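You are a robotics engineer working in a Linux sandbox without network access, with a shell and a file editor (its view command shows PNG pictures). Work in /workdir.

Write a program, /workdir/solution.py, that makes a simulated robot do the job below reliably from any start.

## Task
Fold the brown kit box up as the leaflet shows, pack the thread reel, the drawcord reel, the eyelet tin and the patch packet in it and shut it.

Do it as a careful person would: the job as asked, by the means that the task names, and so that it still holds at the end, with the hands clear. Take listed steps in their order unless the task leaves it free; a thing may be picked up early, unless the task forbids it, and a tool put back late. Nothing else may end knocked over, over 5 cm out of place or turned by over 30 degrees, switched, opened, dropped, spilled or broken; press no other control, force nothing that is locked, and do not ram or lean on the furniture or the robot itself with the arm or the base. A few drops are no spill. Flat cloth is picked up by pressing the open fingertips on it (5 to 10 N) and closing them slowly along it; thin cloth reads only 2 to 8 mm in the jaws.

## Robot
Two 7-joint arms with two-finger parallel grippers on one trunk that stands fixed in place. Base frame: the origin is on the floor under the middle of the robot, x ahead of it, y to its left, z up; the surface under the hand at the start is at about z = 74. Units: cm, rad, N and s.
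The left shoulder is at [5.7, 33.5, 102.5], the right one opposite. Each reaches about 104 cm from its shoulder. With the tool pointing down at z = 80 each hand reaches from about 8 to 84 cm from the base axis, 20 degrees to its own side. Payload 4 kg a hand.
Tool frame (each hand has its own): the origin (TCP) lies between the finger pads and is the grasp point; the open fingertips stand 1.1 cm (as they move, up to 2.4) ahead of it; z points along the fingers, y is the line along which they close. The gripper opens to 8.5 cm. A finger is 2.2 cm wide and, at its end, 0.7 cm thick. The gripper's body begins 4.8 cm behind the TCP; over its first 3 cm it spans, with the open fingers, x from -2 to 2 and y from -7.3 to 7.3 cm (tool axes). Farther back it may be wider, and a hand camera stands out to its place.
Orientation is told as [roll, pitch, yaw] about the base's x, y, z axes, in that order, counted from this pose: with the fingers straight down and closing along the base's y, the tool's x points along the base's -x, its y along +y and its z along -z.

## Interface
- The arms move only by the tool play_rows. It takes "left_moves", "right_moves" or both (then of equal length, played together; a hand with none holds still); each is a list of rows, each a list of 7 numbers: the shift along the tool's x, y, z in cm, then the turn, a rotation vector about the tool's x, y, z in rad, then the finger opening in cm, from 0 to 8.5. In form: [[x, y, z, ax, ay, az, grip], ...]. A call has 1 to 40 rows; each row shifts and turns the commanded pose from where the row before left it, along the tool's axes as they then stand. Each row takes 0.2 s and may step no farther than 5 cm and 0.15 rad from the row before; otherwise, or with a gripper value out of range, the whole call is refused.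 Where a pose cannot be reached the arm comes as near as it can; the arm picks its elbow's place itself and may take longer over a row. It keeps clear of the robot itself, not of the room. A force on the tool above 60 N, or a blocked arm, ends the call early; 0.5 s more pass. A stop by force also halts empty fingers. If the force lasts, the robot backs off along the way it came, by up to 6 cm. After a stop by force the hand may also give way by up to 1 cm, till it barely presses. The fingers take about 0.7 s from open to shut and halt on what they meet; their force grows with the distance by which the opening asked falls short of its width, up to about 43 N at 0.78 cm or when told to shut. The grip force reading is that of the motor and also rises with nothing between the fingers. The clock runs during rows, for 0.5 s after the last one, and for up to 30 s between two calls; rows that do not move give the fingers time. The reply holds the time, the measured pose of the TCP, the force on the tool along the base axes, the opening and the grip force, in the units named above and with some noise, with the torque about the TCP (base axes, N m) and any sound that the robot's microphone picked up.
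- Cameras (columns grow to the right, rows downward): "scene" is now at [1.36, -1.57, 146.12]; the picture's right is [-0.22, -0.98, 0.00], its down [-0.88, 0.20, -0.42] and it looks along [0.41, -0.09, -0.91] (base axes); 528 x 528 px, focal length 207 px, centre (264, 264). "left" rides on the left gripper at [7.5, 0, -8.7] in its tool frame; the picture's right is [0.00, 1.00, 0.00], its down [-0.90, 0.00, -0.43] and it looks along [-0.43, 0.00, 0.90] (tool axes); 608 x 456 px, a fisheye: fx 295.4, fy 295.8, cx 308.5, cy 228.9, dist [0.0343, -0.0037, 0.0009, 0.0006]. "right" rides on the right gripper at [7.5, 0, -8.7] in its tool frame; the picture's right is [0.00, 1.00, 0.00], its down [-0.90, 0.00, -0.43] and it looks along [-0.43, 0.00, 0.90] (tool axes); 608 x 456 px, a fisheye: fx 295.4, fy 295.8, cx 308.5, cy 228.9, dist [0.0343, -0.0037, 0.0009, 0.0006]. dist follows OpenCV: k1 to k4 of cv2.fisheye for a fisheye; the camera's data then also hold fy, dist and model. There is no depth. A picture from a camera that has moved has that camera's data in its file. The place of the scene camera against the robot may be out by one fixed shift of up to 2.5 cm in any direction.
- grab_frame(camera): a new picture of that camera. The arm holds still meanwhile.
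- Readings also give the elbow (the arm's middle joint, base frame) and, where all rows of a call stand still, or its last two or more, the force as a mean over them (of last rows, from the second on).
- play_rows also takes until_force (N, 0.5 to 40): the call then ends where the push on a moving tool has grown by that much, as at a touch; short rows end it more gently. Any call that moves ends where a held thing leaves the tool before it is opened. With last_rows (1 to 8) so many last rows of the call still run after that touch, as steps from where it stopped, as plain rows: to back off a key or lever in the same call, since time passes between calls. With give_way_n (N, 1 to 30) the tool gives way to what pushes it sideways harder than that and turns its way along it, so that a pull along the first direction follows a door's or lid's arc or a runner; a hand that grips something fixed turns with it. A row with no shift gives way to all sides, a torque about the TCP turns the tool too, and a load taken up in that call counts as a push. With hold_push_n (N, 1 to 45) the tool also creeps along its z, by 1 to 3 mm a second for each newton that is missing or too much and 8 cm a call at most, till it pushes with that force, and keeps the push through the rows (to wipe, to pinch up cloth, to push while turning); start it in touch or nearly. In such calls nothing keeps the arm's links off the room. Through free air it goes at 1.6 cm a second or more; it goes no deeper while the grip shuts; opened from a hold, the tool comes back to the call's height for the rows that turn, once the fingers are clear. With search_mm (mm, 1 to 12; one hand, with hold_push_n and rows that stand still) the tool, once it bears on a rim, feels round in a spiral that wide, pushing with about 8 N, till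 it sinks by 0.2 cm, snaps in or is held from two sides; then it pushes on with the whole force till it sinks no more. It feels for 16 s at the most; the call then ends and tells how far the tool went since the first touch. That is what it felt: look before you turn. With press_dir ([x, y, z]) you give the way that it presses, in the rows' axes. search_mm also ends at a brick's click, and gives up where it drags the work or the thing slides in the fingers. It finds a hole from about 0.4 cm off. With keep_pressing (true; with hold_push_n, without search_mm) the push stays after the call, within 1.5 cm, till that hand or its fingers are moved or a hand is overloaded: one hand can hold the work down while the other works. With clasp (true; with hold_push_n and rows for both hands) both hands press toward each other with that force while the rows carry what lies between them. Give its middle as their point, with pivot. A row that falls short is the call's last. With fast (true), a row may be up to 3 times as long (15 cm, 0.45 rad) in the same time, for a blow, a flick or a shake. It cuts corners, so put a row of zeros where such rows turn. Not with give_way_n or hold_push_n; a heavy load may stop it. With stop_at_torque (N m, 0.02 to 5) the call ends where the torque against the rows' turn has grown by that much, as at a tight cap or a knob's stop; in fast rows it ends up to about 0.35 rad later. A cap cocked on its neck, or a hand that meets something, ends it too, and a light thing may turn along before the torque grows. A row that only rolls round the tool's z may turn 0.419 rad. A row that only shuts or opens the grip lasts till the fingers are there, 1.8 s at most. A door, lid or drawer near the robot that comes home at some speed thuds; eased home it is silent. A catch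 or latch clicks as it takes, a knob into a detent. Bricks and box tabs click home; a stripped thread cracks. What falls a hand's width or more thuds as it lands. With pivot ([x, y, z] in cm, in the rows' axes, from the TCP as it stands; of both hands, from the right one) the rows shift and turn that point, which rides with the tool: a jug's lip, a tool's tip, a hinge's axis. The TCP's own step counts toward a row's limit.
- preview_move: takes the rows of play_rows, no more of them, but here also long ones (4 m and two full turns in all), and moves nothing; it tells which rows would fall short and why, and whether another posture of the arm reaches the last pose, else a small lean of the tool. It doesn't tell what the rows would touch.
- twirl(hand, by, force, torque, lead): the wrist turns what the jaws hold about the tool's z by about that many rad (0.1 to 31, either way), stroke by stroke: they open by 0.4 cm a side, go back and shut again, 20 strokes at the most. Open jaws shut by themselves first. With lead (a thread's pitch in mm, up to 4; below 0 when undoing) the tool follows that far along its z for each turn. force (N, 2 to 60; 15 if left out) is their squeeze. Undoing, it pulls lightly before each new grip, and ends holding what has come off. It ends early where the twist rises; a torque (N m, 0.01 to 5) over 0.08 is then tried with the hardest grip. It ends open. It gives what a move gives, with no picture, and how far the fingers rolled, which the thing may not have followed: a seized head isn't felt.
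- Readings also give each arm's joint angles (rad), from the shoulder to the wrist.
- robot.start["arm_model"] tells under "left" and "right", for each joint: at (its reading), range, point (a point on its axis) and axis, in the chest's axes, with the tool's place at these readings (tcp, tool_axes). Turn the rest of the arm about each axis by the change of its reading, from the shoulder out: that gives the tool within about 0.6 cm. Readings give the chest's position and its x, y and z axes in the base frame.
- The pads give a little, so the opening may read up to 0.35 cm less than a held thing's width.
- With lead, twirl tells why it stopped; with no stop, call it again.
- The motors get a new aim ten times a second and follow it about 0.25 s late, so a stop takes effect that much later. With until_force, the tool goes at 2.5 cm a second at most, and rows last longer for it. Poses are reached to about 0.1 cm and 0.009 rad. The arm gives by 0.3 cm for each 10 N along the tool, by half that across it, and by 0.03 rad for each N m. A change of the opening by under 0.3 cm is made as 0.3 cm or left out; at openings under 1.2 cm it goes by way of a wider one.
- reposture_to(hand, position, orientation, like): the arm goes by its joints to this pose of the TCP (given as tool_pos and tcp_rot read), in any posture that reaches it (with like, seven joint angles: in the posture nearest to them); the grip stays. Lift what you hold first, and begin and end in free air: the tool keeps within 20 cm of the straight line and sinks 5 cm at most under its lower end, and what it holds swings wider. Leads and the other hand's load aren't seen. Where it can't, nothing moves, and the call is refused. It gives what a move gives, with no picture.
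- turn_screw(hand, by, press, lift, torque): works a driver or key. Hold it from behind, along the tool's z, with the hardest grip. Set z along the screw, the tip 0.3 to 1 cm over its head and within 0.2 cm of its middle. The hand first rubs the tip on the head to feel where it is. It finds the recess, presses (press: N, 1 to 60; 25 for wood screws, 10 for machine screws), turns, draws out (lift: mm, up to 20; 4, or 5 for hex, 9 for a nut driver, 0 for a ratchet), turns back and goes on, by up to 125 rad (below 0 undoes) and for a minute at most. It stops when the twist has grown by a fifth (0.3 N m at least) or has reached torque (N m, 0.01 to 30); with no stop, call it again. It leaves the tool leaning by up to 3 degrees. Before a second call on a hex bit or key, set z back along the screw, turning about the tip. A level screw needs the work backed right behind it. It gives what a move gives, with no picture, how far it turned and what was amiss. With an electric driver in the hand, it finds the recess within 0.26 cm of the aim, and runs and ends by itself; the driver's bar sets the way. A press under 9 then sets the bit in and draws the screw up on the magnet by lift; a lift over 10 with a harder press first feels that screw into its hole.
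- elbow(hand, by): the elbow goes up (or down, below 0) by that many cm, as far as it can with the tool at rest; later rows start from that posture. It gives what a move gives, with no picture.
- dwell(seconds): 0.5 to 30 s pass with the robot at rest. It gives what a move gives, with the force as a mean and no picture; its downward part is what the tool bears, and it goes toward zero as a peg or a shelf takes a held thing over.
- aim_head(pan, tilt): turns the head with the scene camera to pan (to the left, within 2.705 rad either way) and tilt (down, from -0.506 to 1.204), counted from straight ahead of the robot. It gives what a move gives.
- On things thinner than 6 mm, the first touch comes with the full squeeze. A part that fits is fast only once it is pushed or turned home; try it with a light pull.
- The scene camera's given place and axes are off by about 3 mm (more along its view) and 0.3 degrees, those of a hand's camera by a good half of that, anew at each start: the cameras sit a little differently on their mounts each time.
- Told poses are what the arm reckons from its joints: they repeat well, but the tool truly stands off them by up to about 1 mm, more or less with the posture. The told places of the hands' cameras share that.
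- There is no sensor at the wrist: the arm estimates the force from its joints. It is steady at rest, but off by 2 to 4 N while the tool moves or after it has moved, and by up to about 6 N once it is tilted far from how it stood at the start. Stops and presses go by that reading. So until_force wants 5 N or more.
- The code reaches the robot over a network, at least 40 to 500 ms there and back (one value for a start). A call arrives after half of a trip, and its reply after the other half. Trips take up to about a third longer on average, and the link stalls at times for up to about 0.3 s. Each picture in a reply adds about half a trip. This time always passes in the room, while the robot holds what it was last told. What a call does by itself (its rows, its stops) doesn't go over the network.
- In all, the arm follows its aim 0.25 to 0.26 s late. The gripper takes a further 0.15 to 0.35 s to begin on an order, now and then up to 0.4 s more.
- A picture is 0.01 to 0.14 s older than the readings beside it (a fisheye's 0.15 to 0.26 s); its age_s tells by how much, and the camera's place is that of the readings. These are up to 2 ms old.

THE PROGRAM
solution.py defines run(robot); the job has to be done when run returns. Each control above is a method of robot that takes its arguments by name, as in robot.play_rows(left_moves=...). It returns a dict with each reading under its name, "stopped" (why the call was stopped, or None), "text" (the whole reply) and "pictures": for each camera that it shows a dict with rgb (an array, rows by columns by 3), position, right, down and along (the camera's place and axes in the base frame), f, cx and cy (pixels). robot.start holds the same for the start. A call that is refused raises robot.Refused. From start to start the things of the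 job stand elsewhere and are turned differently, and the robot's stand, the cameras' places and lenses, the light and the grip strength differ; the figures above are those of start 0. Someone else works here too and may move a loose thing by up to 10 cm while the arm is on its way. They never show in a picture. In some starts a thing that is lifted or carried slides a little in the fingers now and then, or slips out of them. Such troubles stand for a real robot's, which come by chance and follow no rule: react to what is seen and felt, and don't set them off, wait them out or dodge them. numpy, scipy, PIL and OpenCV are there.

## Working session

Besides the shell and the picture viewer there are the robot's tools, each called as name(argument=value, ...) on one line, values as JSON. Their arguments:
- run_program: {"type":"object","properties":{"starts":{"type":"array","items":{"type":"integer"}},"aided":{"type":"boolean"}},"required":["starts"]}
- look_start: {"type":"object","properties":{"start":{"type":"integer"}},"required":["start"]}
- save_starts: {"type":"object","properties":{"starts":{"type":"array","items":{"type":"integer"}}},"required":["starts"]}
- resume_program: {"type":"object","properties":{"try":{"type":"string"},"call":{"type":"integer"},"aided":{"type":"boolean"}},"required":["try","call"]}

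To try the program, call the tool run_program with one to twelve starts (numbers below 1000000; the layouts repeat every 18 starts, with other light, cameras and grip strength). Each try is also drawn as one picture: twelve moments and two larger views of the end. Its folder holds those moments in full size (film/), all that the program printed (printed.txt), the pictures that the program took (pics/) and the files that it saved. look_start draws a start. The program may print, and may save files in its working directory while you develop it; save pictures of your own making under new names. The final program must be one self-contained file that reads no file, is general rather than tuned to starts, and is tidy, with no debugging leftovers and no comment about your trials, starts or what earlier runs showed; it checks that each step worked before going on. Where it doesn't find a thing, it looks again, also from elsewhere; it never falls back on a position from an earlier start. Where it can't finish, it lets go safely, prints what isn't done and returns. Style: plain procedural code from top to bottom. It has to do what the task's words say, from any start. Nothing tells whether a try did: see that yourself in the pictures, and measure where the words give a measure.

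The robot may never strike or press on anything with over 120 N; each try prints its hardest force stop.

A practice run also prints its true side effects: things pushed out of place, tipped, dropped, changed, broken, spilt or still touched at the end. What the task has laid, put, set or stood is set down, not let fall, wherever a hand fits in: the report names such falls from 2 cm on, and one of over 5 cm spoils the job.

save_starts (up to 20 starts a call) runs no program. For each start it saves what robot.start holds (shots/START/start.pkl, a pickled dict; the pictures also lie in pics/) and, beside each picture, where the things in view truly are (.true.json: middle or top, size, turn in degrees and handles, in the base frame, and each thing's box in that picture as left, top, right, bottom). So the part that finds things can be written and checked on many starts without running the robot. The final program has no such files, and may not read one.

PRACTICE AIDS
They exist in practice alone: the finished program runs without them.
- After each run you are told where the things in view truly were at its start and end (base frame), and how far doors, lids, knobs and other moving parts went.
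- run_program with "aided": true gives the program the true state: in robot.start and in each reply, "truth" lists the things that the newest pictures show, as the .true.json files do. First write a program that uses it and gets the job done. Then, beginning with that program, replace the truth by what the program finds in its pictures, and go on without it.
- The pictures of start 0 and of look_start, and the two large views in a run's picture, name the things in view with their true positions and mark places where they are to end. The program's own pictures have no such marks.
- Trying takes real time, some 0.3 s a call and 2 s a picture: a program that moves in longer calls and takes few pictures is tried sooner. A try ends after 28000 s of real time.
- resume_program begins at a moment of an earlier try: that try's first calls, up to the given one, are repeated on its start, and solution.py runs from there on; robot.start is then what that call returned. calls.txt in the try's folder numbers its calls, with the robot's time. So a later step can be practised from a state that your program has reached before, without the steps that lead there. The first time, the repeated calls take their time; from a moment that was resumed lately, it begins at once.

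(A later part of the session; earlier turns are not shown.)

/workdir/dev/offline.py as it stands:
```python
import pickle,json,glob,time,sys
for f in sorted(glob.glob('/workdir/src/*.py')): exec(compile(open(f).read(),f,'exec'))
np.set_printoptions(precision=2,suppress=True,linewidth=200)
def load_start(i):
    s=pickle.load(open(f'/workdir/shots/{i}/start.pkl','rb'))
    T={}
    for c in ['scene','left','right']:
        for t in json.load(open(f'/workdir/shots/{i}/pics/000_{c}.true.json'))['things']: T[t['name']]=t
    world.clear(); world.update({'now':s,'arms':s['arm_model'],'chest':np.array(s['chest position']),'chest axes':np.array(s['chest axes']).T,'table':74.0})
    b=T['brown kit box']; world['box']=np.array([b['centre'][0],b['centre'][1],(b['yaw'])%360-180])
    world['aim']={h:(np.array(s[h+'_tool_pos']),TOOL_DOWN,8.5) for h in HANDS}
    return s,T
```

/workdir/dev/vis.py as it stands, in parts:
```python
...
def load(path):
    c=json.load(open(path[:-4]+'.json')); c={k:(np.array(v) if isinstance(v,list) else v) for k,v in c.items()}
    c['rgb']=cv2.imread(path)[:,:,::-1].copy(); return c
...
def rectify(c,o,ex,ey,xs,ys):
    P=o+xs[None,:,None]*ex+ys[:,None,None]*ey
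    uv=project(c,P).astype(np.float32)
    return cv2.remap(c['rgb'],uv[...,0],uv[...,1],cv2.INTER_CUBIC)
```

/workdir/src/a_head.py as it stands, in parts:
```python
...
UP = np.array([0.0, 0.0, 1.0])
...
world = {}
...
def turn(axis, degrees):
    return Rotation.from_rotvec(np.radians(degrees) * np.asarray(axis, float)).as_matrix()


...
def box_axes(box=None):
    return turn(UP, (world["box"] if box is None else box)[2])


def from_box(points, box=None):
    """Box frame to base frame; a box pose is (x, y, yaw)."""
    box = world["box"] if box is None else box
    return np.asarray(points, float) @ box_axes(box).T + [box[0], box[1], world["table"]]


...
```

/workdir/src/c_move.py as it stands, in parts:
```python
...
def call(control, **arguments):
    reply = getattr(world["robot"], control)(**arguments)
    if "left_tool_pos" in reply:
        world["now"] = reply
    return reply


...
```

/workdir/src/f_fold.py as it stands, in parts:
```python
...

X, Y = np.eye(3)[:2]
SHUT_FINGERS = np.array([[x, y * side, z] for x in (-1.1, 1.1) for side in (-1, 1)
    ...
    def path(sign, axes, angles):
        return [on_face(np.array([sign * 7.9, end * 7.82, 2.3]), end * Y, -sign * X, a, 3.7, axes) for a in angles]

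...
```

run_program(starts=[1,4,6,13], aided=true)

```text
start 1: the program ran to its end; ended at 42 s after 21 calls; force stops 0; side effects: none; picture: runs/051_start1/film.png
truly, at the start (base frame, cm): brown kit box middle [39.9, -17.3, 74.1], turned 148.0 degrees; thread reel middle [36.4, 18.8, 75.6], turned 109.0 degrees; brown kit box inside top [39.8, -17.4, 74.3], turned 148.0 degrees; drawcord reel middle [41.8, 25.9, 75.2], turned 128.0 degrees; eyelet tin middle [31.6, 27.1, 75.0], turned -79.0 degrees; patch packet middle [43.9, 17.6, 75.1], turned -93.0 degrees; red long-sleeved top middle [64.1, 44.3, 76.4], its own corners (two of the hem, then the upper outer ends) [[65.4, 53.9, 74.5], [72.9, 35.7, 74.3], [66.6, 40.0, 74.8], [58.6, 43.7, 74.3]], the middle of its top edge [70.7, 46.7, 74.1], 20% lying open; brown kit box left back ear middle [42.9, -31.7, 74.1], turned to 0.0 degrees (shut 90.0, open 0.0); brown kit box left side middle [48.6, -22.7, 74.1], turned to -0.0 degrees (shut 90.0, open 0.0); brown kit box left lid wing middle [36.5, -40.2, 74.1], turned to 0.0 degrees (shut 90.0, open 0.0); brown kit box back wall middle [34.2, -26.4, 74.1], turned to -0.0 degrees (shut 90.0, open 0.0); brown kit box left front ear middle [54.2, -13.5, 74.1], turned to -0.0 degrees (shut 90.0, open 0.0); brown kit box lid middle [28.9, -35.1, 74.1], turned to -0.0 degrees (shut 90.0, open 0.0); leaflet middle [70.8, -9.8, 87.3], turned -88.0 degrees; brown kit box front wall middle [45.5, -8.2, 74.1], turned to -0.0 degrees (shut 90.0, open 0.0); brown kit box right back ear middle [25.6, -21.0, 74.1], turned to 0.0 degrees (shut 90.0, open 0.0)
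truly, at the end (base frame, cm): brown kit box middle [41.5, -19.1, 74.2], turned 167.0 degrees; thread reel middle [36.4, 18.8, 75.6], turned 109.0 degrees; brown kit box inside top [41.4, -19.3, 74.3], turned 167.0 degrees; drawcord reel middle [41.8, 25.9, 75.2], turned 128.0 degrees; eyelet tin middle [31.6, 27.1, 75.0], turned -79.0 degrees; patch packet middle [43.9, 17.6, 75.1], turned -93.0 degrees; brown kit box left lid wing middle [45.5, -41.9, 74.2], turned to 0.0 degrees (shut 90.0, open 0.0); brown kit box front wall middle [44.0, -8.7, 74.2], turned to 0.0 degrees (shut 90.0, open 0.0); brown kit box lid middle [36.6, -39.5, 74.1], turned to -0.0 degrees (shut 90.0, open 0.0); brown kit box wall top middle [44.6, -5.9, 74.2], turned to -0.0 degrees (shut 90.0, open 0.0); brown kit box right side middle [31.5, -16.7, 74.2], turned to 0.0 degrees (shut 90.0, open 0.0); brown kit box left side middle [51.4, -21.5, 74.2], turned to 0.0 degrees (shut 90.0, open 0.0); brown kit box left back ear middle [48.9, -31.9, 74.2], turned to 0.0 degrees (shut 90.0, open 0.0); brown kit box right front ear middle [34.0, -6.3, 74.2], turned to 0.0 degrees (shut 90.0, open 0.0); brown kit box lid flap middle [34.4, -48.9, 74.2], turned to 0.0 degrees (shut 90.0, open 0.0); brown kit box back wall middle [39.0, -29.5, 74.1], turned to -0.0 degrees (shut 90.0, open 0.0)
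truly, parts that move: brown kit box left back ear turns from 90 (shut) to 0 (open) degrees: 0 at the start, 0 to 0 on the way, 0 at the end; brown kit box left side turns from 90 (shut) to 0 (open) degrees: -0 at the start, -0 to -0 on the way, 0 at the end; brown kit box left lid wing turns from 90 (shut) to 0 (open) degrees: 0 at the start, 0 to 0 on the way, 0 at the end; brown kit box back wall turns from 90 (shut) to 0 (open) degrees: -0 at the start, -0 to -0 on the way, -0 at the end; brown kit box left front ear turns from 90 (shut) to 0 (open) degrees: -0 at the start, -0 to -0 on the way, 0 at the end; brown kit box lid turns from 90 (shut) to 0 (open) degrees: -0 at the start, -0 to -0 on the way, -0 at the end; brown kit box front wall turns from 90 (shut) to 0 (open) degrees: -0 at the start, -0 to -0 on the way, 0 at the end; brown kit box right back ear turns from 90 (shut) to 0 (open) degrees: 0 at the start, 0 to 0 on the way, 0 at the end
wall 20:08:49
[ 39.89 -17.28 -31.79] 16.6
margin 3.7426476401819313 [np.int64(0), np.int64(12)]
[3.  3.1 5.9] [-3.5 -0.7  4.8]
goal [ 41.89 -19.28   0.  ] got [ 41.48 -19.09 -13.44] 42.0 wall 20:09:48

start 4: the program ran to its end; ended at 46 s after 19 calls; force stops 0; side effects: none; picture: runs/051_start4/film.png
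truly, at the start (base frame, cm): brown kit box middle [63.2, -22.8, 74.1], turned -169.0 degrees; thread reel middle [58.0, 12.5, 75.6], turned 111.0 degrees; brown kit box inside top [63.3, -23.0, 74.3], turned -169.0 degrees; drawcord reel middle [71.0, 18.9, 75.2], turned 61.0 degrees; eyelet tin middle [59.1, 19.1, 75.0], turned -121.0 degrees; patch packet middle [71.6, 5.5, 75.1], turned -118.0 degrees; brown kit box right front ear middle [51.2, -14.1, 74.1], turned to -0.0 degrees (shut 90.0, open 0.0); brown kit box right side middle [53.2, -24.7, 74.1], turned to -0.0 degrees (shut 90.0, open 0.0); brown kit box front wall middle [61.2, -12.3, 74.1], turned to -0.0 degrees (shut 90.0, open 0.0); brown kit box wall top middle [60.7, -9.4, 74.1], turned to -0.0 degrees (shut 90.0, open 0.0); brown kit box inner wall middle [60.2, -6.6, 74.1], turned to 0.0 degrees (shut 90.0, open 0.0); brown kit box right back ear middle [55.2, -35.2, 74.1], turned to 0.0 degrees (shut 90.0, open 0.0); brown kit box back wall middle [65.2, -33.4, 74.1], turned to -0.0 degrees (shut 90.0, open 0.0); brown kit box left front ear middle [71.3, -10.4, 74.1], turned to -0.0 degrees (shut 90.0, open 0.0); brown kit box left side middle [73.3, -20.9, 74.1], turned to -0.0 degrees (shut 90.0, open 0.0)
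truly, at the end (base frame, cm): brown kit box middle [61.7, -24.6, 74.2], turned -177.0 degrees; thread reel middle [58.0, 12.5, 75.6], turned 111.0 degrees; brown kit box inside top [61.7, -24.7, 74.3], turned -177.0 degrees; drawcord reel middle [71.0, 18.9, 75.2], turned 61.0 degrees; eyelet tin middle [59.1, 19.1, 75.0], turned -121.0 degrees; patch packet middle [71.6, 5.5, 75.1], turned -118.0 degrees; brown kit box lid middle [63.0, -45.5, 74.1], turned to -0.0 degrees (shut 90.0, open 0.0); brown kit box front wall middle [61.1, -13.9, 74.2], turned to 0.0 degrees (shut 90.0, open 0.0); brown kit box right lid wing middle [53.8, -46.3, 74.2], turned to 0.0 degrees (shut 90.0, open 0.0); brown kit box lid flap middle [63.5, -55.2, 74.2], turned to 0.0 degrees (shut 90.0, open 0.0); brown kit box wall top middle [60.9, -11.0, 74.2], turned to -0.0 degrees (shut 90.0, open 0.0); brown kit box right side middle [51.5, -25.2, 74.2], turned to 0.0 degrees (shut 90.0, open 0.0); brown kit box left side middle [71.9, -24.0, 74.2], turned to 0.0 degrees (shut 90.0, open 0.0); brown kit box left lid wing middle [72.1, -45.2, 74.2], turned to 0.0 degrees (shut 90.0, open 0.0); brown kit box right front ear middle [50.9, -14.4, 74.2], turned to 0.0 degrees (shut 90.0, open 0.0); brown kit box back wall middle [62.4, -35.3, 74.2], turned to 0.0 degrees (shut 90.0, open 0.0)
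truly, parts that move: brown kit box right front ear turns from 90 (shut) to 0 (open) degrees: -0 at the start, -0 to -0 on the way, 0 at the end; brown kit box right side turns from 90 (shut) to 0 (open) degrees: -0 at the start, -0 to -0 on the way, 0 at the end; brown kit box front wall turns from 90 (shut) to 0 (open) degrees: -0 at the start, -0 to -0 on the way, 0 at the end; brown kit box wall top turns from 90 (shut) to 0 (open) degrees: -0 at the start, -0 to -0 on the way, -0 at the end; brown kit box inner wall turns from 90 (shut) to 0 (open) degrees: 0 at the start, 0 to 0 on the way, 0 at the end; brown kit box right back ear turns from 90 (shut) to 0 (open) degrees: 0 at the start, 0 to 0 on the way, 0 at the end; brown kit box back wall turns from 90 (shut) to 0 (open) degrees: -0 at the start, -0 to -0 on the way, 0 at the end; brown kit box left front ear turns from 90 (shut) to 0 (open) degrees: -0 at the start, -0 to -0 on the way, 0 at the end
wall 20:08:49
[ 63.2 -22.8  10.6] 19.4
margin 3.3041654564655936 [np.int64(0), np.int64(0)]
[2.  5.2 9.8] [4.5 2.5 5.9]
goal [ 61.2 -24.8   0. ] got [ 61.75 -24.56   3.35] 44.2 wall 20:09:49

start 6: the program ran to its end; ended at 42 s after 20 calls; force stops 0; side effects: none; picture: runs/051_start6/film.png
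truly, at the start (base frame, cm): brown kit box middle [39.3, -22.1, 74.1], turned 180.0 degrees; thread reel middle [32.7, 13.0, 75.6], turned 76.0 degrees; brown kit box inside top [39.3, -22.3, 74.3], turned 180.0 degrees; drawcord reel middle [41.5, 23.2, 75.2], turned 94.0 degrees; eyelet tin middle [30.8, 22.9, 75.0], turned -107.0 degrees; patch packet middle [38.9, 11.5, 75.1], turned -85.0 degrees; red long-sleeved top middle [59.1, 39.3, 76.4], its own corners (two of the hem, then the upper outer ends) [[60.4, 48.9, 74.5], [67.9, 30.7, 74.3], [61.5, 35.0, 74.8], [53.6, 38.8, 74.3]], the middle of its top edge [65.7, 41.7, 74.1], 20% lying open; leaflet middle [64.3, -10.6, 87.3], turned -84.0 degrees; brown kit box front wall middle [39.4, -11.4, 74.1], turned to -0.0 degrees (shut 90.0, open 0.0); brown kit box left front ear middle [49.6, -11.5, 74.1], turned to -0.0 degrees (shut 90.0, open 0.0); brown kit box wall top middle [39.4, -8.5, 74.1], turned to -0.0 degrees (shut 90.0, open 0.0); brown kit box inner wall middle [39.5, -5.7, 74.1], turned to 0.0 degrees (shut 90.0, open 0.0); brown kit box left side middle [49.6, -22.2, 74.1], turned to -0.0 degrees (shut 90.0, open 0.0); brown kit box right front ear middle [29.2, -11.3, 74.1], turned to -0.0 degrees (shut 90.0, open 0.0); brown kit box right side middle [29.1, -22.0, 74.1], turned to -0.0 degrees (shut 90.0, open 0.0); brown kit box back wall middle [39.2, -32.8, 74.1], turned to -0.0 degrees (shut 90.0, open 0.0)
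truly, at the end (base frame, cm): brown kit box middle [41.0, -23.9, 74.2], turned -174.0 degrees; thread reel middle [32.7, 13.0, 75.6], turned 76.0 degrees; brown kit box inside top [41.1, -24.0, 74.3], turned -174.0 degrees; drawcord reel middle [41.5, 23.2, 75.2], turned 94.0 degrees; eyelet tin middle [30.8, 22.9, 75.0], turned -107.0 degrees; patch packet middle [38.9, 11.5, 75.1], turned -85.0 degrees; brown kit box lid middle [43.2, -44.7, 74.1], turned to 0.0 degrees (shut 90.0, open 0.0); brown kit box front wall middle [39.9, -13.2, 74.2], turned to 0.0 degrees (shut 90.0, open 0.0); brown kit box left lid wing middle [52.3, -44.1, 74.2], turned to 0.0 degrees (shut 90.0, open 0.0); brown kit box lid flap middle [44.2, -54.4, 74.2], turned to 0.0 degrees (shut 90.0, open 0.0); brown kit box wall top middle [39.7, -10.3, 74.2], turned to -0.0 degrees (shut 90.0, open 0.0); brown kit box right lid wing middle [34.1, -45.9, 74.2], turned to 0.0 degrees (shut 90.0, open 0.0); brown kit box left side middle [51.2, -22.8, 74.2], turned to 0.0 degrees (shut 90.0, open 0.0); brown kit box right side middle [30.9, -24.9, 74.2], turned to 0.0 degrees (shut 90.0, open 0.0); brown kit box back wall middle [42.1, -34.5, 74.1], turned to -0.0 degrees (shut 90.0, open 0.0); brown kit box left front ear middle [50.1, -12.1, 74.2], turned to 0.0 degrees (shut 90.0, open 0.0)
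truly, parts that move: brown kit box front wall turns from 90 (shut) to 0 (open) degrees: -0 at the start, -0 to -0 on the way, 0 at the end; brown kit box left front ear turns from 90 (shut) to 0 (open) degrees: -0 at the start, -0 to -0 on the way, 0 at the end; brown kit box wall top turns from 90 (shut) to 0 (open) degrees: -0 at the start, -0 to -0 on the way, -0 at the end; brown kit box inner wall turns from 90 (shut) to 0 (open) degrees: 0 at the start, 0 to 0 on the way, 0 at the end; brown kit box left side turns from 90 (shut) to 0 (open) degrees: -0 at the start, -0 to -0 on the way, 0 at the end; brown kit box right front ear turns from 90 (shut) to 0 (open) degrees: -0 at the start, -0 to -0 on the way, -0 at the end; brown kit box right side turns from 90 (shut) to 0 (open) degrees: -0 at the start, -0 to -0 on the way, 0 at the end; brown kit box back wall turns from 90 (shut) to 0 (open) degrees: -0 at the start, -0 to -0 on the way, -0 at the end
wall 20:08:49
[ 39.35 -22.15  -0.36] 20.1
margin 8.174362171798453 [np.int64(0), np.int64(0)]
[-2.7  3.8  8.2] [-3.4 -1.3  5.5]
goal [ 41.35 -24.15   8.  ] got [ 41.05 -23.84   5.89] 42.1 wall 20:09:42

start 13: the program ran to its end; ended at 43 s after 20 calls; force stops 0; side effects: none; picture: runs/051_start13/film.png
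truly, at the start (base frame, cm): brown kit box middle [42.0, -17.5, 74.1], turned -162.0 degrees; thread reel middle [37.9, 15.1, 75.6], turned 87.0 degrees; brown kit box inside top [42.1, -17.7, 74.3], turned -162.0 degrees; drawcord reel middle [52.7, 22.1, 75.2], turned 87.0 degrees; eyelet tin middle [41.4, 22.4, 75.0], turned -63.0 degrees; patch packet middle [48.1, 13.5, 75.1], turned -111.0 degrees; brown kit box left back ear middle [55.1, -24.4, 74.1], turned to 0.0 degrees (shut 90.0, open 0.0); brown kit box left side middle [51.7, -14.3, 74.1], turned to -0.0 degrees (shut 90.0, open 0.0); brown kit box back wall middle [45.4, -27.7, 74.1], turned to -0.0 degrees (shut 90.0, open 0.0); brown kit box left lid wing middle [57.4, -34.8, 74.1], turned to 0.0 degrees (shut 90.0, open 0.0); brown kit box left front ear middle [48.3, -4.1, 74.1], turned to -0.0 degrees (shut 90.0, open 0.0); brown kit box lid middle [48.6, -37.4, 74.1], turned to 0.0 degrees (shut 90.0, open 0.0); brown kit box front wall middle [38.6, -7.3, 74.1], turned to -0.0 degrees (shut 90.0, open 0.0); brown kit box right back ear middle [35.7, -30.9, 74.1], turned to 0.0 degrees (shut 90.0, open 0.0); brown kit box right side middle [32.3, -20.8, 74.1], turned to -0.0 degrees (shut 90.0, open 0.0); leaflet middle [76.1, -12.8, 87.3], turned -92.0 degrees
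truly, at the end (base frame, cm): brown kit box middle [43.6, -19.3, 74.2], turned -174.0 degrees; thread reel middle [37.9, 15.1, 75.6], turned 87.0 degrees; brown kit box inside top [43.7, -19.5, 74.3], turned -174.0 degrees; drawcord reel middle [52.7, 22.1, 75.2], turned 87.0 degrees; eyelet tin middle [41.4, 22.4, 75.0], turned -63.0 degrees; patch packet middle [48.1, 13.5, 75.1], turned -111.0 degrees; brown kit box lid middle [45.8, -40.1, 74.1], turned to 0.0 degrees (shut 90.0, open 0.0); brown kit box front wall middle [42.5, -8.7, 74.2], turned to 0.0 degrees (shut 90.0, open 0.0); brown kit box right lid wing middle [36.7, -41.4, 74.2], turned to 0.0 degrees (shut 90.0, open 0.0); brown kit box lid flap middle [46.8, -49.8, 74.2], turned to 0.0 degrees (shut 90.0, open 0.0); brown kit box wall top middle [42.3, -5.8, 74.2], turned to -0.0 degrees (shut 90.0, open 0.0); brown kit box left side middle [53.8, -18.3, 74.2], turned to 0.0 degrees (shut 90.0, open 0.0); brown kit box left lid wing middle [54.9, -39.5, 74.2], turned to 0.0 degrees (shut 90.0, open 0.0); brown kit box right side middle [33.5, -20.4, 74.2], turned to 0.0 degrees (shut 90.0, open 0.0); brown kit box left front ear middle [52.7, -7.6, 74.2], turned to 0.0 degrees (shut 90.0, open 0.0); brown kit box back wall middle [44.7, -30.0, 74.1], turned to -0.0 degrees (shut 90.0, open 0.0)
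truly, parts that move: brown kit box left back ear turns from 90 (shut) to 0 (open) degrees: 0 at the start, 0 to 0 on the way, 0 at the end; brown kit box left side turns from 90 (shut) to 0 (open) degrees: -0 at the start, -0 to -0 on the way, 0 at the end; brown kit box back wall turns from 90 (shut) to 0 (open) degrees: -0 at the start, -0 to -0 on the way, -0 at the end; brown kit box left lid wing turns from 90 (shut) to 0 (open) degrees: 0 at the start, 0 to 0 on the way, 0 at the end; brown kit box left front ear turns from 90 (shut) to 0 (open) degrees: -0 at the start, -0 to -0 on the way, 0 at the end; brown kit box lid turns from 90 (shut) to 0 (open) degrees: 0 at the start, 0 to 0 on the way, 0 at the end; brown kit box front wall turns from 90 (shut) to 0 (open) degrees: -0 at the start, -0 to -0 on the way, 0 at the end; brown kit box right back ear turns from 90 (shut) to 0 (open) degrees: 0 at the start, 0 to 0 on the way, 0 at the end
wall 20:08:50
[ 42.02 -17.53  18.38] 19.8
margin 9.0 [np.int64(0), np.int64(0)]
[-5.4  2.7  9. ] [3.8 0.4 5.7]
goal [ 44.02 -19.53   0.  ] got [ 43.63 -19.32   5.83] 42.8 wall 20:09:44
```

```bash
cd /workdir; ls runs/051_start1; python - <<'E'
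import pickle,cv2,numpy as np
rows=[]
for s in (1,4,6):
    rows.append(np.hstack([pickle.load(open(f'runs/051_start{s}/{n}.pkl','rb'))['pic']['rgb'] for n in ('look001_survey_left','look002_survey_right')]))
cv2.imwrite('dev/m0.png',np.vstack(rows)[:,:,::-1])
p=pickle.load(open('runs/051_start1/look001_survey_left.pkl','rb'))['pic']; print({k:v for k,v in p.items() if k!='rgb'})
E
```

```text
calls.txt
film
film.png
look001_survey_left.pkl
look002_survey_right.pkl
look003_survey_scene.pkl
look004_slid_left.pkl
look005_slid_right.pkl
pics
printed.txt
solution.py
{'position': array([ 47.38,  17.91, 118.7 ]), 'right': array([ 4.e-04, -1.e+00, -1.e-03]), 'down': array([-9.030e-01, -9.000e-04,  4.296e-01]), 'along': array([-4.296e-01,  7.000e-04, -9.030e-01]), 'f': 295.4, 'cx': 308.5, 'cy': 228.9, 'fy': 295.8, 'dist': array([ 0.0343, -0.0037,  0.0009,  0.0006]), 'model': 'fisheye', 'age_s': 0.25}
```

View /workdir/dev/m0.png

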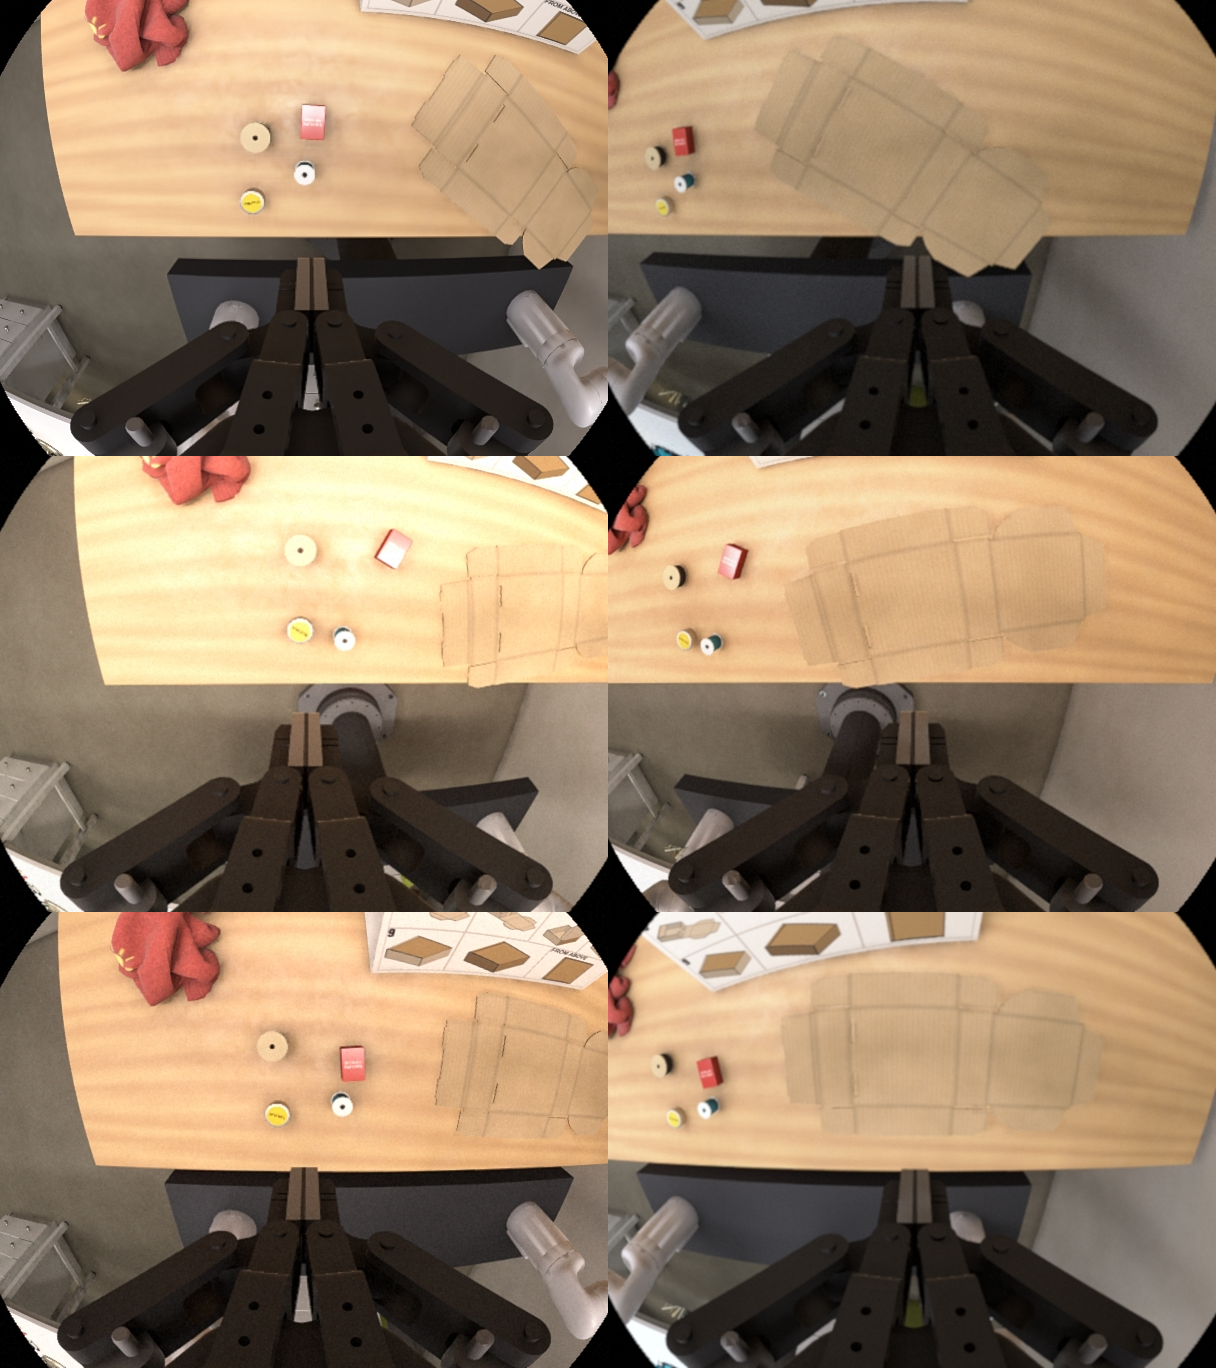

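```bash
cd /workdir && cat > src/d_box.py <<'E'


# ---------------------------------------------------------------------------- model of the box

X, Y = np.eye(3)[:2]
MIDDLE = 0.15  # height of the middle of the flat board, where the creases turn


def both_halves(half):
    return half + [(-x, y) for x, y in reversed(half)]


# Each panel: the panel it hangs on, the way it points when flat, and its outline on the flat blank,
# which begins and ends on its crease. Near and far are as the robot sees them.
PANELS = {
    "floor": (None, Y, both_halves([(7.65, -8.15), (7.65, 8.15)])),
    "front wall": ("floor", Y, both_halves([(7.75, 8.15), (7.75, 13.25)])),
    "wall top": ("front wall", Y, both_halves([(7.3, 13.25), (7.3, 13.95)])),
    "inner wall": ("wall top", Y, both_halves([(7.3, 13.95), (7.3, 18.7), (5.9, 18.7), (5.8, 19.1), (2.3, 19.1), (2.2, 18.7)])),
    "back wall": ("floor", -Y, both_halves([(7.75, -8.15), (7.75, -13.29)])),
    "lid": ("back wall", -Y, both_halves([(7.25, -13.29), (7.25, -28.56)])),
    "flap": ("lid", -Y, both_halves([(6.6, -28.56), (6.6, -31.0), (5.6, -32.8)])),
}
for name, sign in (("near", -1), ("far", 1)):
    PANELS[name + " side"] = ("floor", sign * X, [(sign * x, y) for x, y in ((7.65, -7.82), (12.75, -7.82), (12.75, 7.82), (7.65, 7.82))])
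    PANELS[name + " wing"] = ("lid", sign * X, [(sign * x, y) for x, y in (
        (7.25, -13.8), (9.3, -15.0), (10.8, -16.7), (11.35, -18.8), (11.35, -26.6), (10.3, -27.7), (7.25, -27.7))])
    for part, end in ((" front ear", 1), (" back ear", -1)):
        PANELS[name + part] = (name + " side", end * Y, [(sign * x, end * y) for x, y in (
            (7.9, 7.82), (7.9, 13.65), (11.5, 13.65), (12.5, 11.5), (12.5, 7.82))])


def crease_of(name):
    """The middle of a panel's crease on the flat blank."""
    outline = PANELS[name][2]
    return np.array([*np.add(outline[0], outline[-1]) / 2, MIDDLE])


def placings(angles):
    """For each panel, the axes and the shift that take it from the flat blank to its place in the box frame.
    The floor's angle is how far the tray is tipped up about the back wall's crease."""
    spin, hinge = turn(X, angles["floor"]), crease_of("back wall")
    placed = {"floor": (spin, hinge - spin @ hinge)}
    for name, (parent, flat, _) in PANELS.items():
        if parent:
            (axes, shift), hinge = placed[parent], crease_of(name)
            spin = turn(np.cross(flat, UP), angles[name])
            placed[name] = axes @ spin, axes @ (hinge - spin @ hinge) + shift
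    return placed
E
cat > dev/t6.py <<'E'
exec(open('/workdir/dev/offline.py').read())
sys.path.insert(0,'/workdir/dev'); import vis
world['table']=74.0
ims=[]
for f,b in (('runs/003_start1/pics/021_right.png',[39.89,-17.28,-31.79]),('runs/003_start1/pics/019_right.png',[39.89,-17.28,-31.79]),('runs/003_start1/pics/023_right.png',[39.89,-17.28,-31.79]))[:2]:
    world['box']=np.array(b); c=vis.load(f); k=28
    xs=np.arange(21,-35,-1/k); ys=np.arange(14,-14,-1/k)
    im=vis.rectify(c,from_box([0,0,0.3]),box_axes()@Y,box_axes()@X,xs,ys).astype(np.float32)
    g=cv2.GaussianBlur(im,(0,0),60); im=np.clip(128+(im-g)*4,0,255).astype(np.uint8).copy()
    for n,(p,fl,o) in PANELS.items():
        o=np.array(o); 
        for a,b_ in zip(o,np.roll(o,-1,0)):
            for t in np.linspace(0,1,int(np.linalg.norm(a-b_)/0.5)+2):
                q=a+t*(b_-a); cv2.circle(im,(int((21-q[1])*k),int((14-q[0])*k)),1,(255,0,0),-1)
    ims.append(im)
cv2.imwrite('dev/m0.png',np.vstack(ims)[:,:,::-1])
E
sed -i 's/^X, Y = np.eye(3)\[:2\]$//' src/f_fold.py; python dev/t6.py
```

```text
(no output)
```

View /workdir/dev/m0.png

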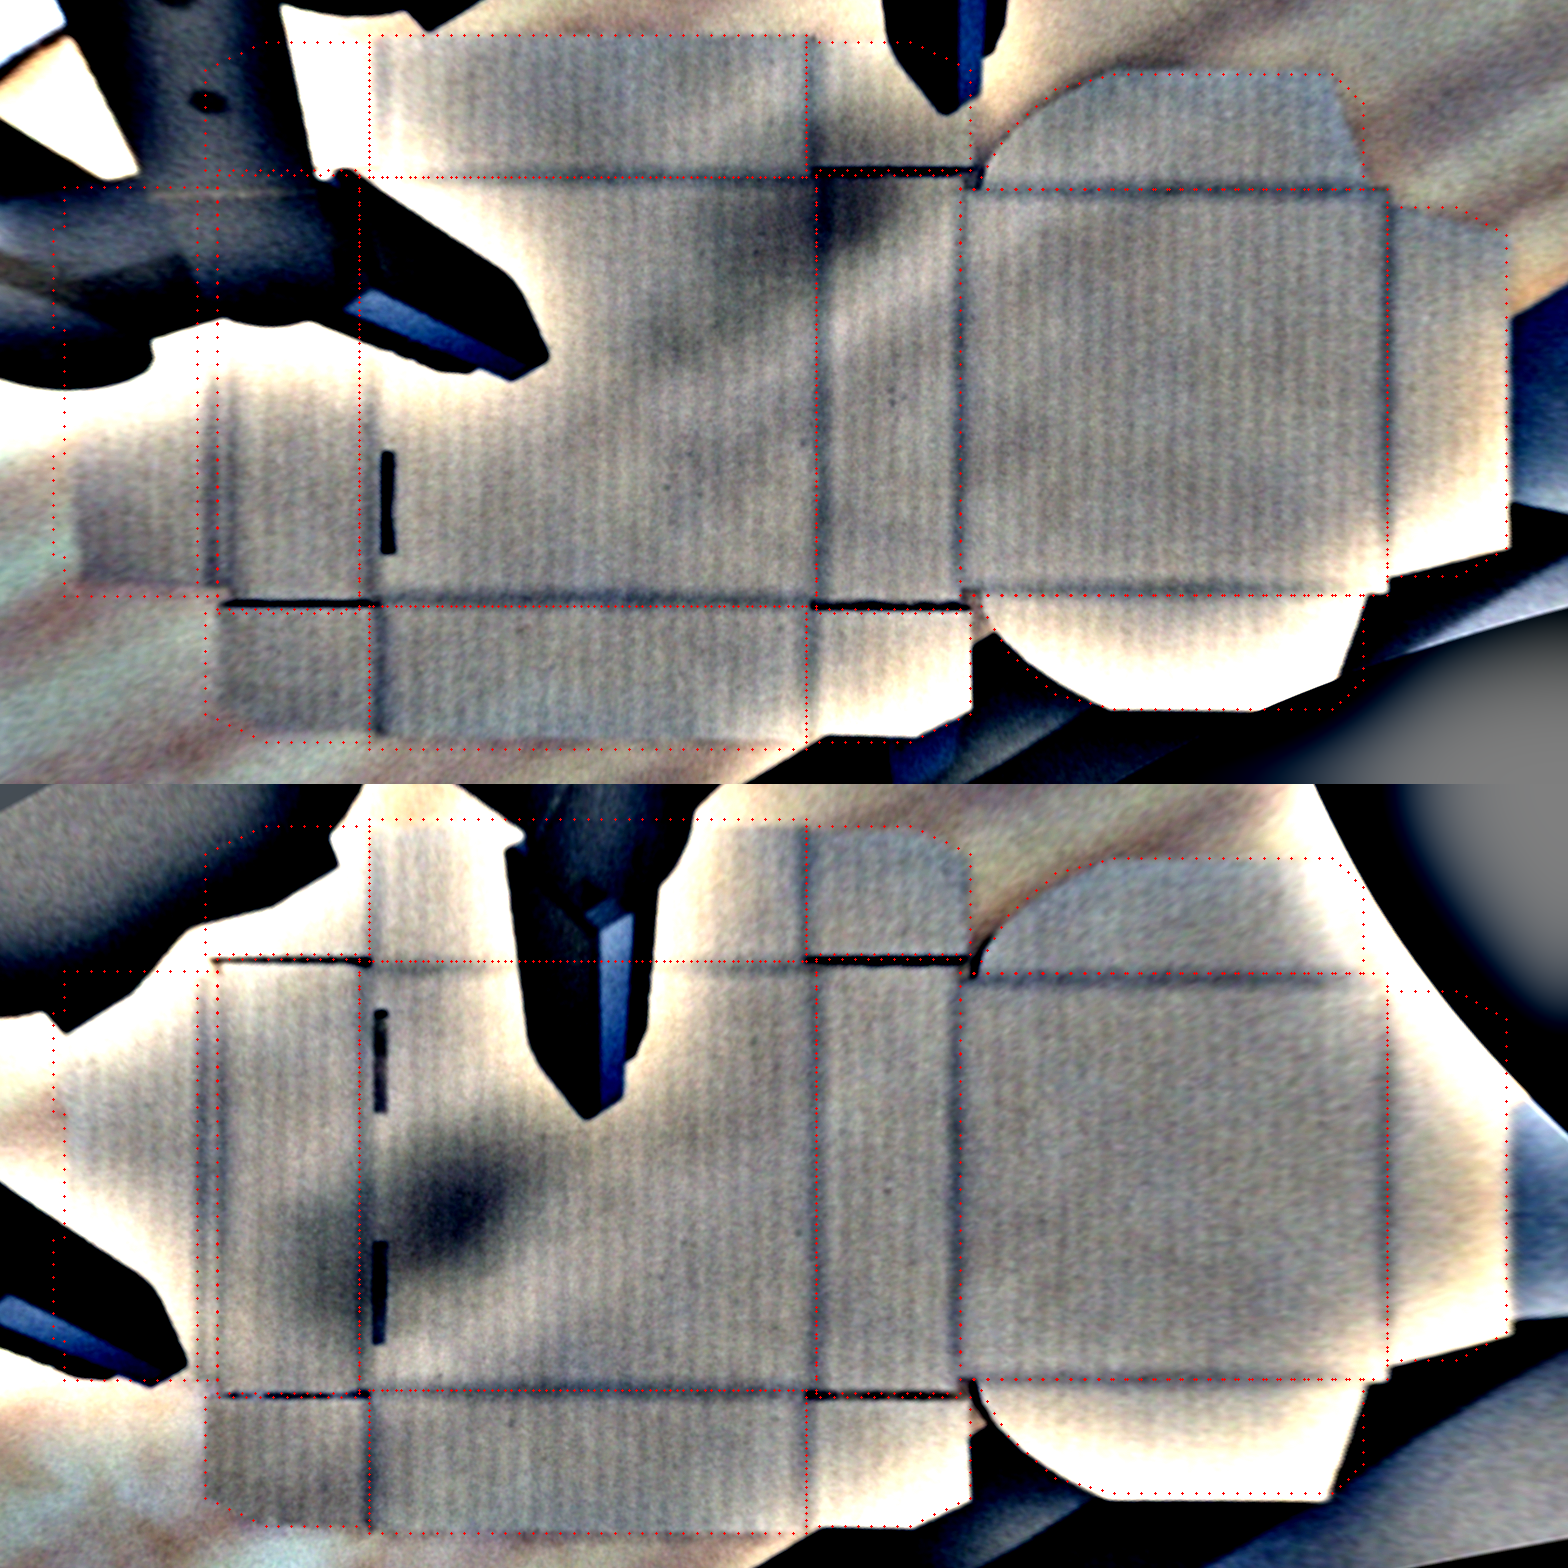

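```bash
cd /workdir && python - <<'E'
s=open('src/d_box.py').read()
s=s.replace("(7.25, -13.8), (9.3, -15.0), (10.8, -16.7), (11.35, -18.8), (11.35, -26.6), (10.3, -27.7), (7.25, -27.7)","(7.25, -13.8), (9.0, -14.8), (10.4, -16.6), (11.35, -18.8), (11.35, -26.5), (7.25, -27.7)")
s=s.replace("(6.6, -28.56), (6.6, -31.0), (5.6, -32.8)","(6.6, -28.56), (6.35, -30.6), (5.6, -32.8)").replace("(12.5, 11.5)","(12.5, 11.8)")
s+='''

def hinge_of(name, along=0.0):
    """A point of a panel's crease, `along` from its middle, the way the panel points when it is
    unfolded and the way it swings first, all in the box frame."""
    parent, flat, _ = PANELS[name]
    axes, shift = placings(world["angles"])[parent]
    return axes @ (crease_of(name) + along * np.abs(np.cross(flat, UP))) + shift, axes @ flat, axes @ UP


def tipped(points, angle):
    """Points of the box frame, turned about the back wall's crease."""
    hinge = crease_of("back wall")
    return (np.asarray(points, float) - hinge) @ turn(X, angle).T + hinge


def card_points(angles=None):
    """Points all over the box, in the box frame."""
    points = []
    for name, (axes, shift) in placings(angles or world["angles"]).items():
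        outline = np.array([[*corner, MIDDLE] for corner in PANELS[name][2]])
        rim = np.concatenate([np.linspace(a, b, int(np.linalg.norm(b - a) / 1.5) + 1, endpoint=False)
                              for a, b in zip(outline, np.roll(outline, -1, 0))])
        inner = [(share * rim + (1 - share) * rim.mean(0))[::skip] for share, skip in ((0.65, 2), (0.3, 4))]
        points.append(np.concatenate([rim, *inner]) @ axes.T + shift)
    return np.concatenate(points)


def raised_points(angles=None):
    points = card_points(angles)
    return np.concatenate([points[points[:, 2] > 1.0], [-50 * UP]])
'''
open('src/d_box.py','w').write(s)
E
cat > src/e_see.py <<'E'


# ---------------------------------------------------------------------------- pictures

def take_picture(hand):
    return call("grab_frame", camera=hand)["pictures"][hand]


def project(picture, points):
    """Where points of the base frame lie in a hand camera's fisheye picture."""
    local = (points - picture["position"]) @ np.array([picture["right"], picture["down"], picture["along"]]).T
    sideways = np.hypot(local[..., 0], local[..., 1]) + 1e-9
    angle = np.minimum(np.arctan2(sideways, local[..., 2]), 1.5)
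    bent = angle * np.polyval([*picture["dist"][::-1], 1], angle ** 2)
    return local[..., :2] * (bent / sideways)[..., None] * [picture["f"], picture["fy"]] + [picture["cx"], picture["cy"]]


def top_view(picture, middle, yaw, height, xs, ys):
    """The picture as seen from above on a level plane: rows along the turned x, columns along the turned y."""
    axes = turn(UP, yaw)
    points = [middle[0], middle[1], world["table"] + height] + xs[:, None, None] * axes[:, 0] + ys[:, None] * axes[:, 1]
    return cv2.remap(picture["rgb"], project(picture, points).astype(np.float32), None, cv2.INTER_LINEAR).astype(np.float32)


def find_border(pictures, measure, length, yaws):
    """The straight border of a given length on the table across which a measure of the colour rises
    most clearly, going away from the robot. Gives its clearness from 0 to 1, its middle and its yaw."""
    xs, ys = np.arange(-45, 55, 0.3), np.arange(-60, 60, 0.6)
    middle, best = np.array([50.0, -10.0]), (-1.0,)
    for yaw in yaws:
        rises = []
        for picture in pictures:
            view = top_view(picture, middle, yaw, 0.0, xs, ys)
            rises.append(np.clip(cv2.filter2D(measure(view), -1, np.array([[-1.0], [-1], [0], [1], [1]]) / 2), -1, 1))
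            rises[-1][cv2.erode(view.max(2), np.ones((7, 3))) < 6] = 0
        count = int(length / 0.6)
        score = cv2.blur(np.max(rises, 0), (count, 3), borderType=cv2.BORDER_CONSTANT)
        row, column = np.unravel_index(score.argmax(), score.shape)
        best = max(best, (score.max(), *(middle + turn(UP, yaw)[:2, :2] @ [xs[row], ys[column]]), yaw))
    return best[0], np.array([*best[1:3], world["table"]]), best[3]


def warmth(rgb):
    return (rgb[..., 0] - rgb[..., 2]) / (rgb[..., 0] + rgb[..., 2] + 40)


def find_table_edge(pictures):
    clearness, middle, yaw = find_border(pictures, lambda v: (v[..., 0] - 0.6 * v[..., 2]) / 90, 110, np.arange(-12, 12.1, 1.0))
    return clearness, middle, yaw


def find_leaflet(pictures):
    clearness, middle, yaw = find_border(pictures, lambda v: np.minimum(v[..., 2], 1.6 * v[..., 2] - 0.6 * v[..., 0]) / 90, 42, np.arange(-30, 30.1, 1.5))
    return clearness, middle, yaw
E
cat > dev/t7.py <<'E'
exec(open('/workdir/dev/offline.py').read())
world['table']=74.0
for s in (1,4,6,13):
    D=[pickle.load(open(f'runs/051_start{s}/{n}.pkl','rb')) for n in ('look001_survey_left','look002_survey_right')]
    P=[d['pic'] for d in D]; t=time.time()
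    print(s,find_table_edge(P),find_leaflet(P),round(time.time()-t,1)); L=D[1]['truth'].get('leaflet')
    if L: print('   true',np.array(L['centre'])+turn(UP,L['yaw']+90)@[-9.65,0,0],L['yaw']+90,L.get('size'))
E
python dev/t7.py
```

```text
1 (np.float32(0.62738717), array([24.8, -5.2, 74. ]), np.float64(0.0)) (np.float32(0.88080424), array([ 61.43, -10.9 ,  74.  ]), np.float64(1.5)) 0.9
   true [ 61.16 -10.14  87.3 ] 2.0 [42.0, 19.3, 26.5]
4 (np.float32(0.7117567), array([49.7, -5.2, 74. ]), np.float64(0.0)) (np.float32(0.9274868), array([ 86.57, -19.85,  74.  ]), np.float64(1.5)) 0.9
6 (np.float32(0.9386865), array([19.7, -5.2, 74. ]), np.float64(0.0)) (np.float32(0.94542855), array([ 55.02, -11.89,  74.  ]), np.float64(6.0)) 0.8
   true [ 54.7  -11.61  87.3 ] 6.0 [42.0, 19.3, 26.5]
13 (np.float32(0.7662801), array([29.9, -5.2, 74. ]), np.float64(0.0)) (np.float32(0.59324336), array([29.9, 14.6, 74. ]), np.float64(0.0)) 0.9
   true [ 66.46 -12.46  87.3 ] -2.0 [42.0, 19.3, 26.5]
```

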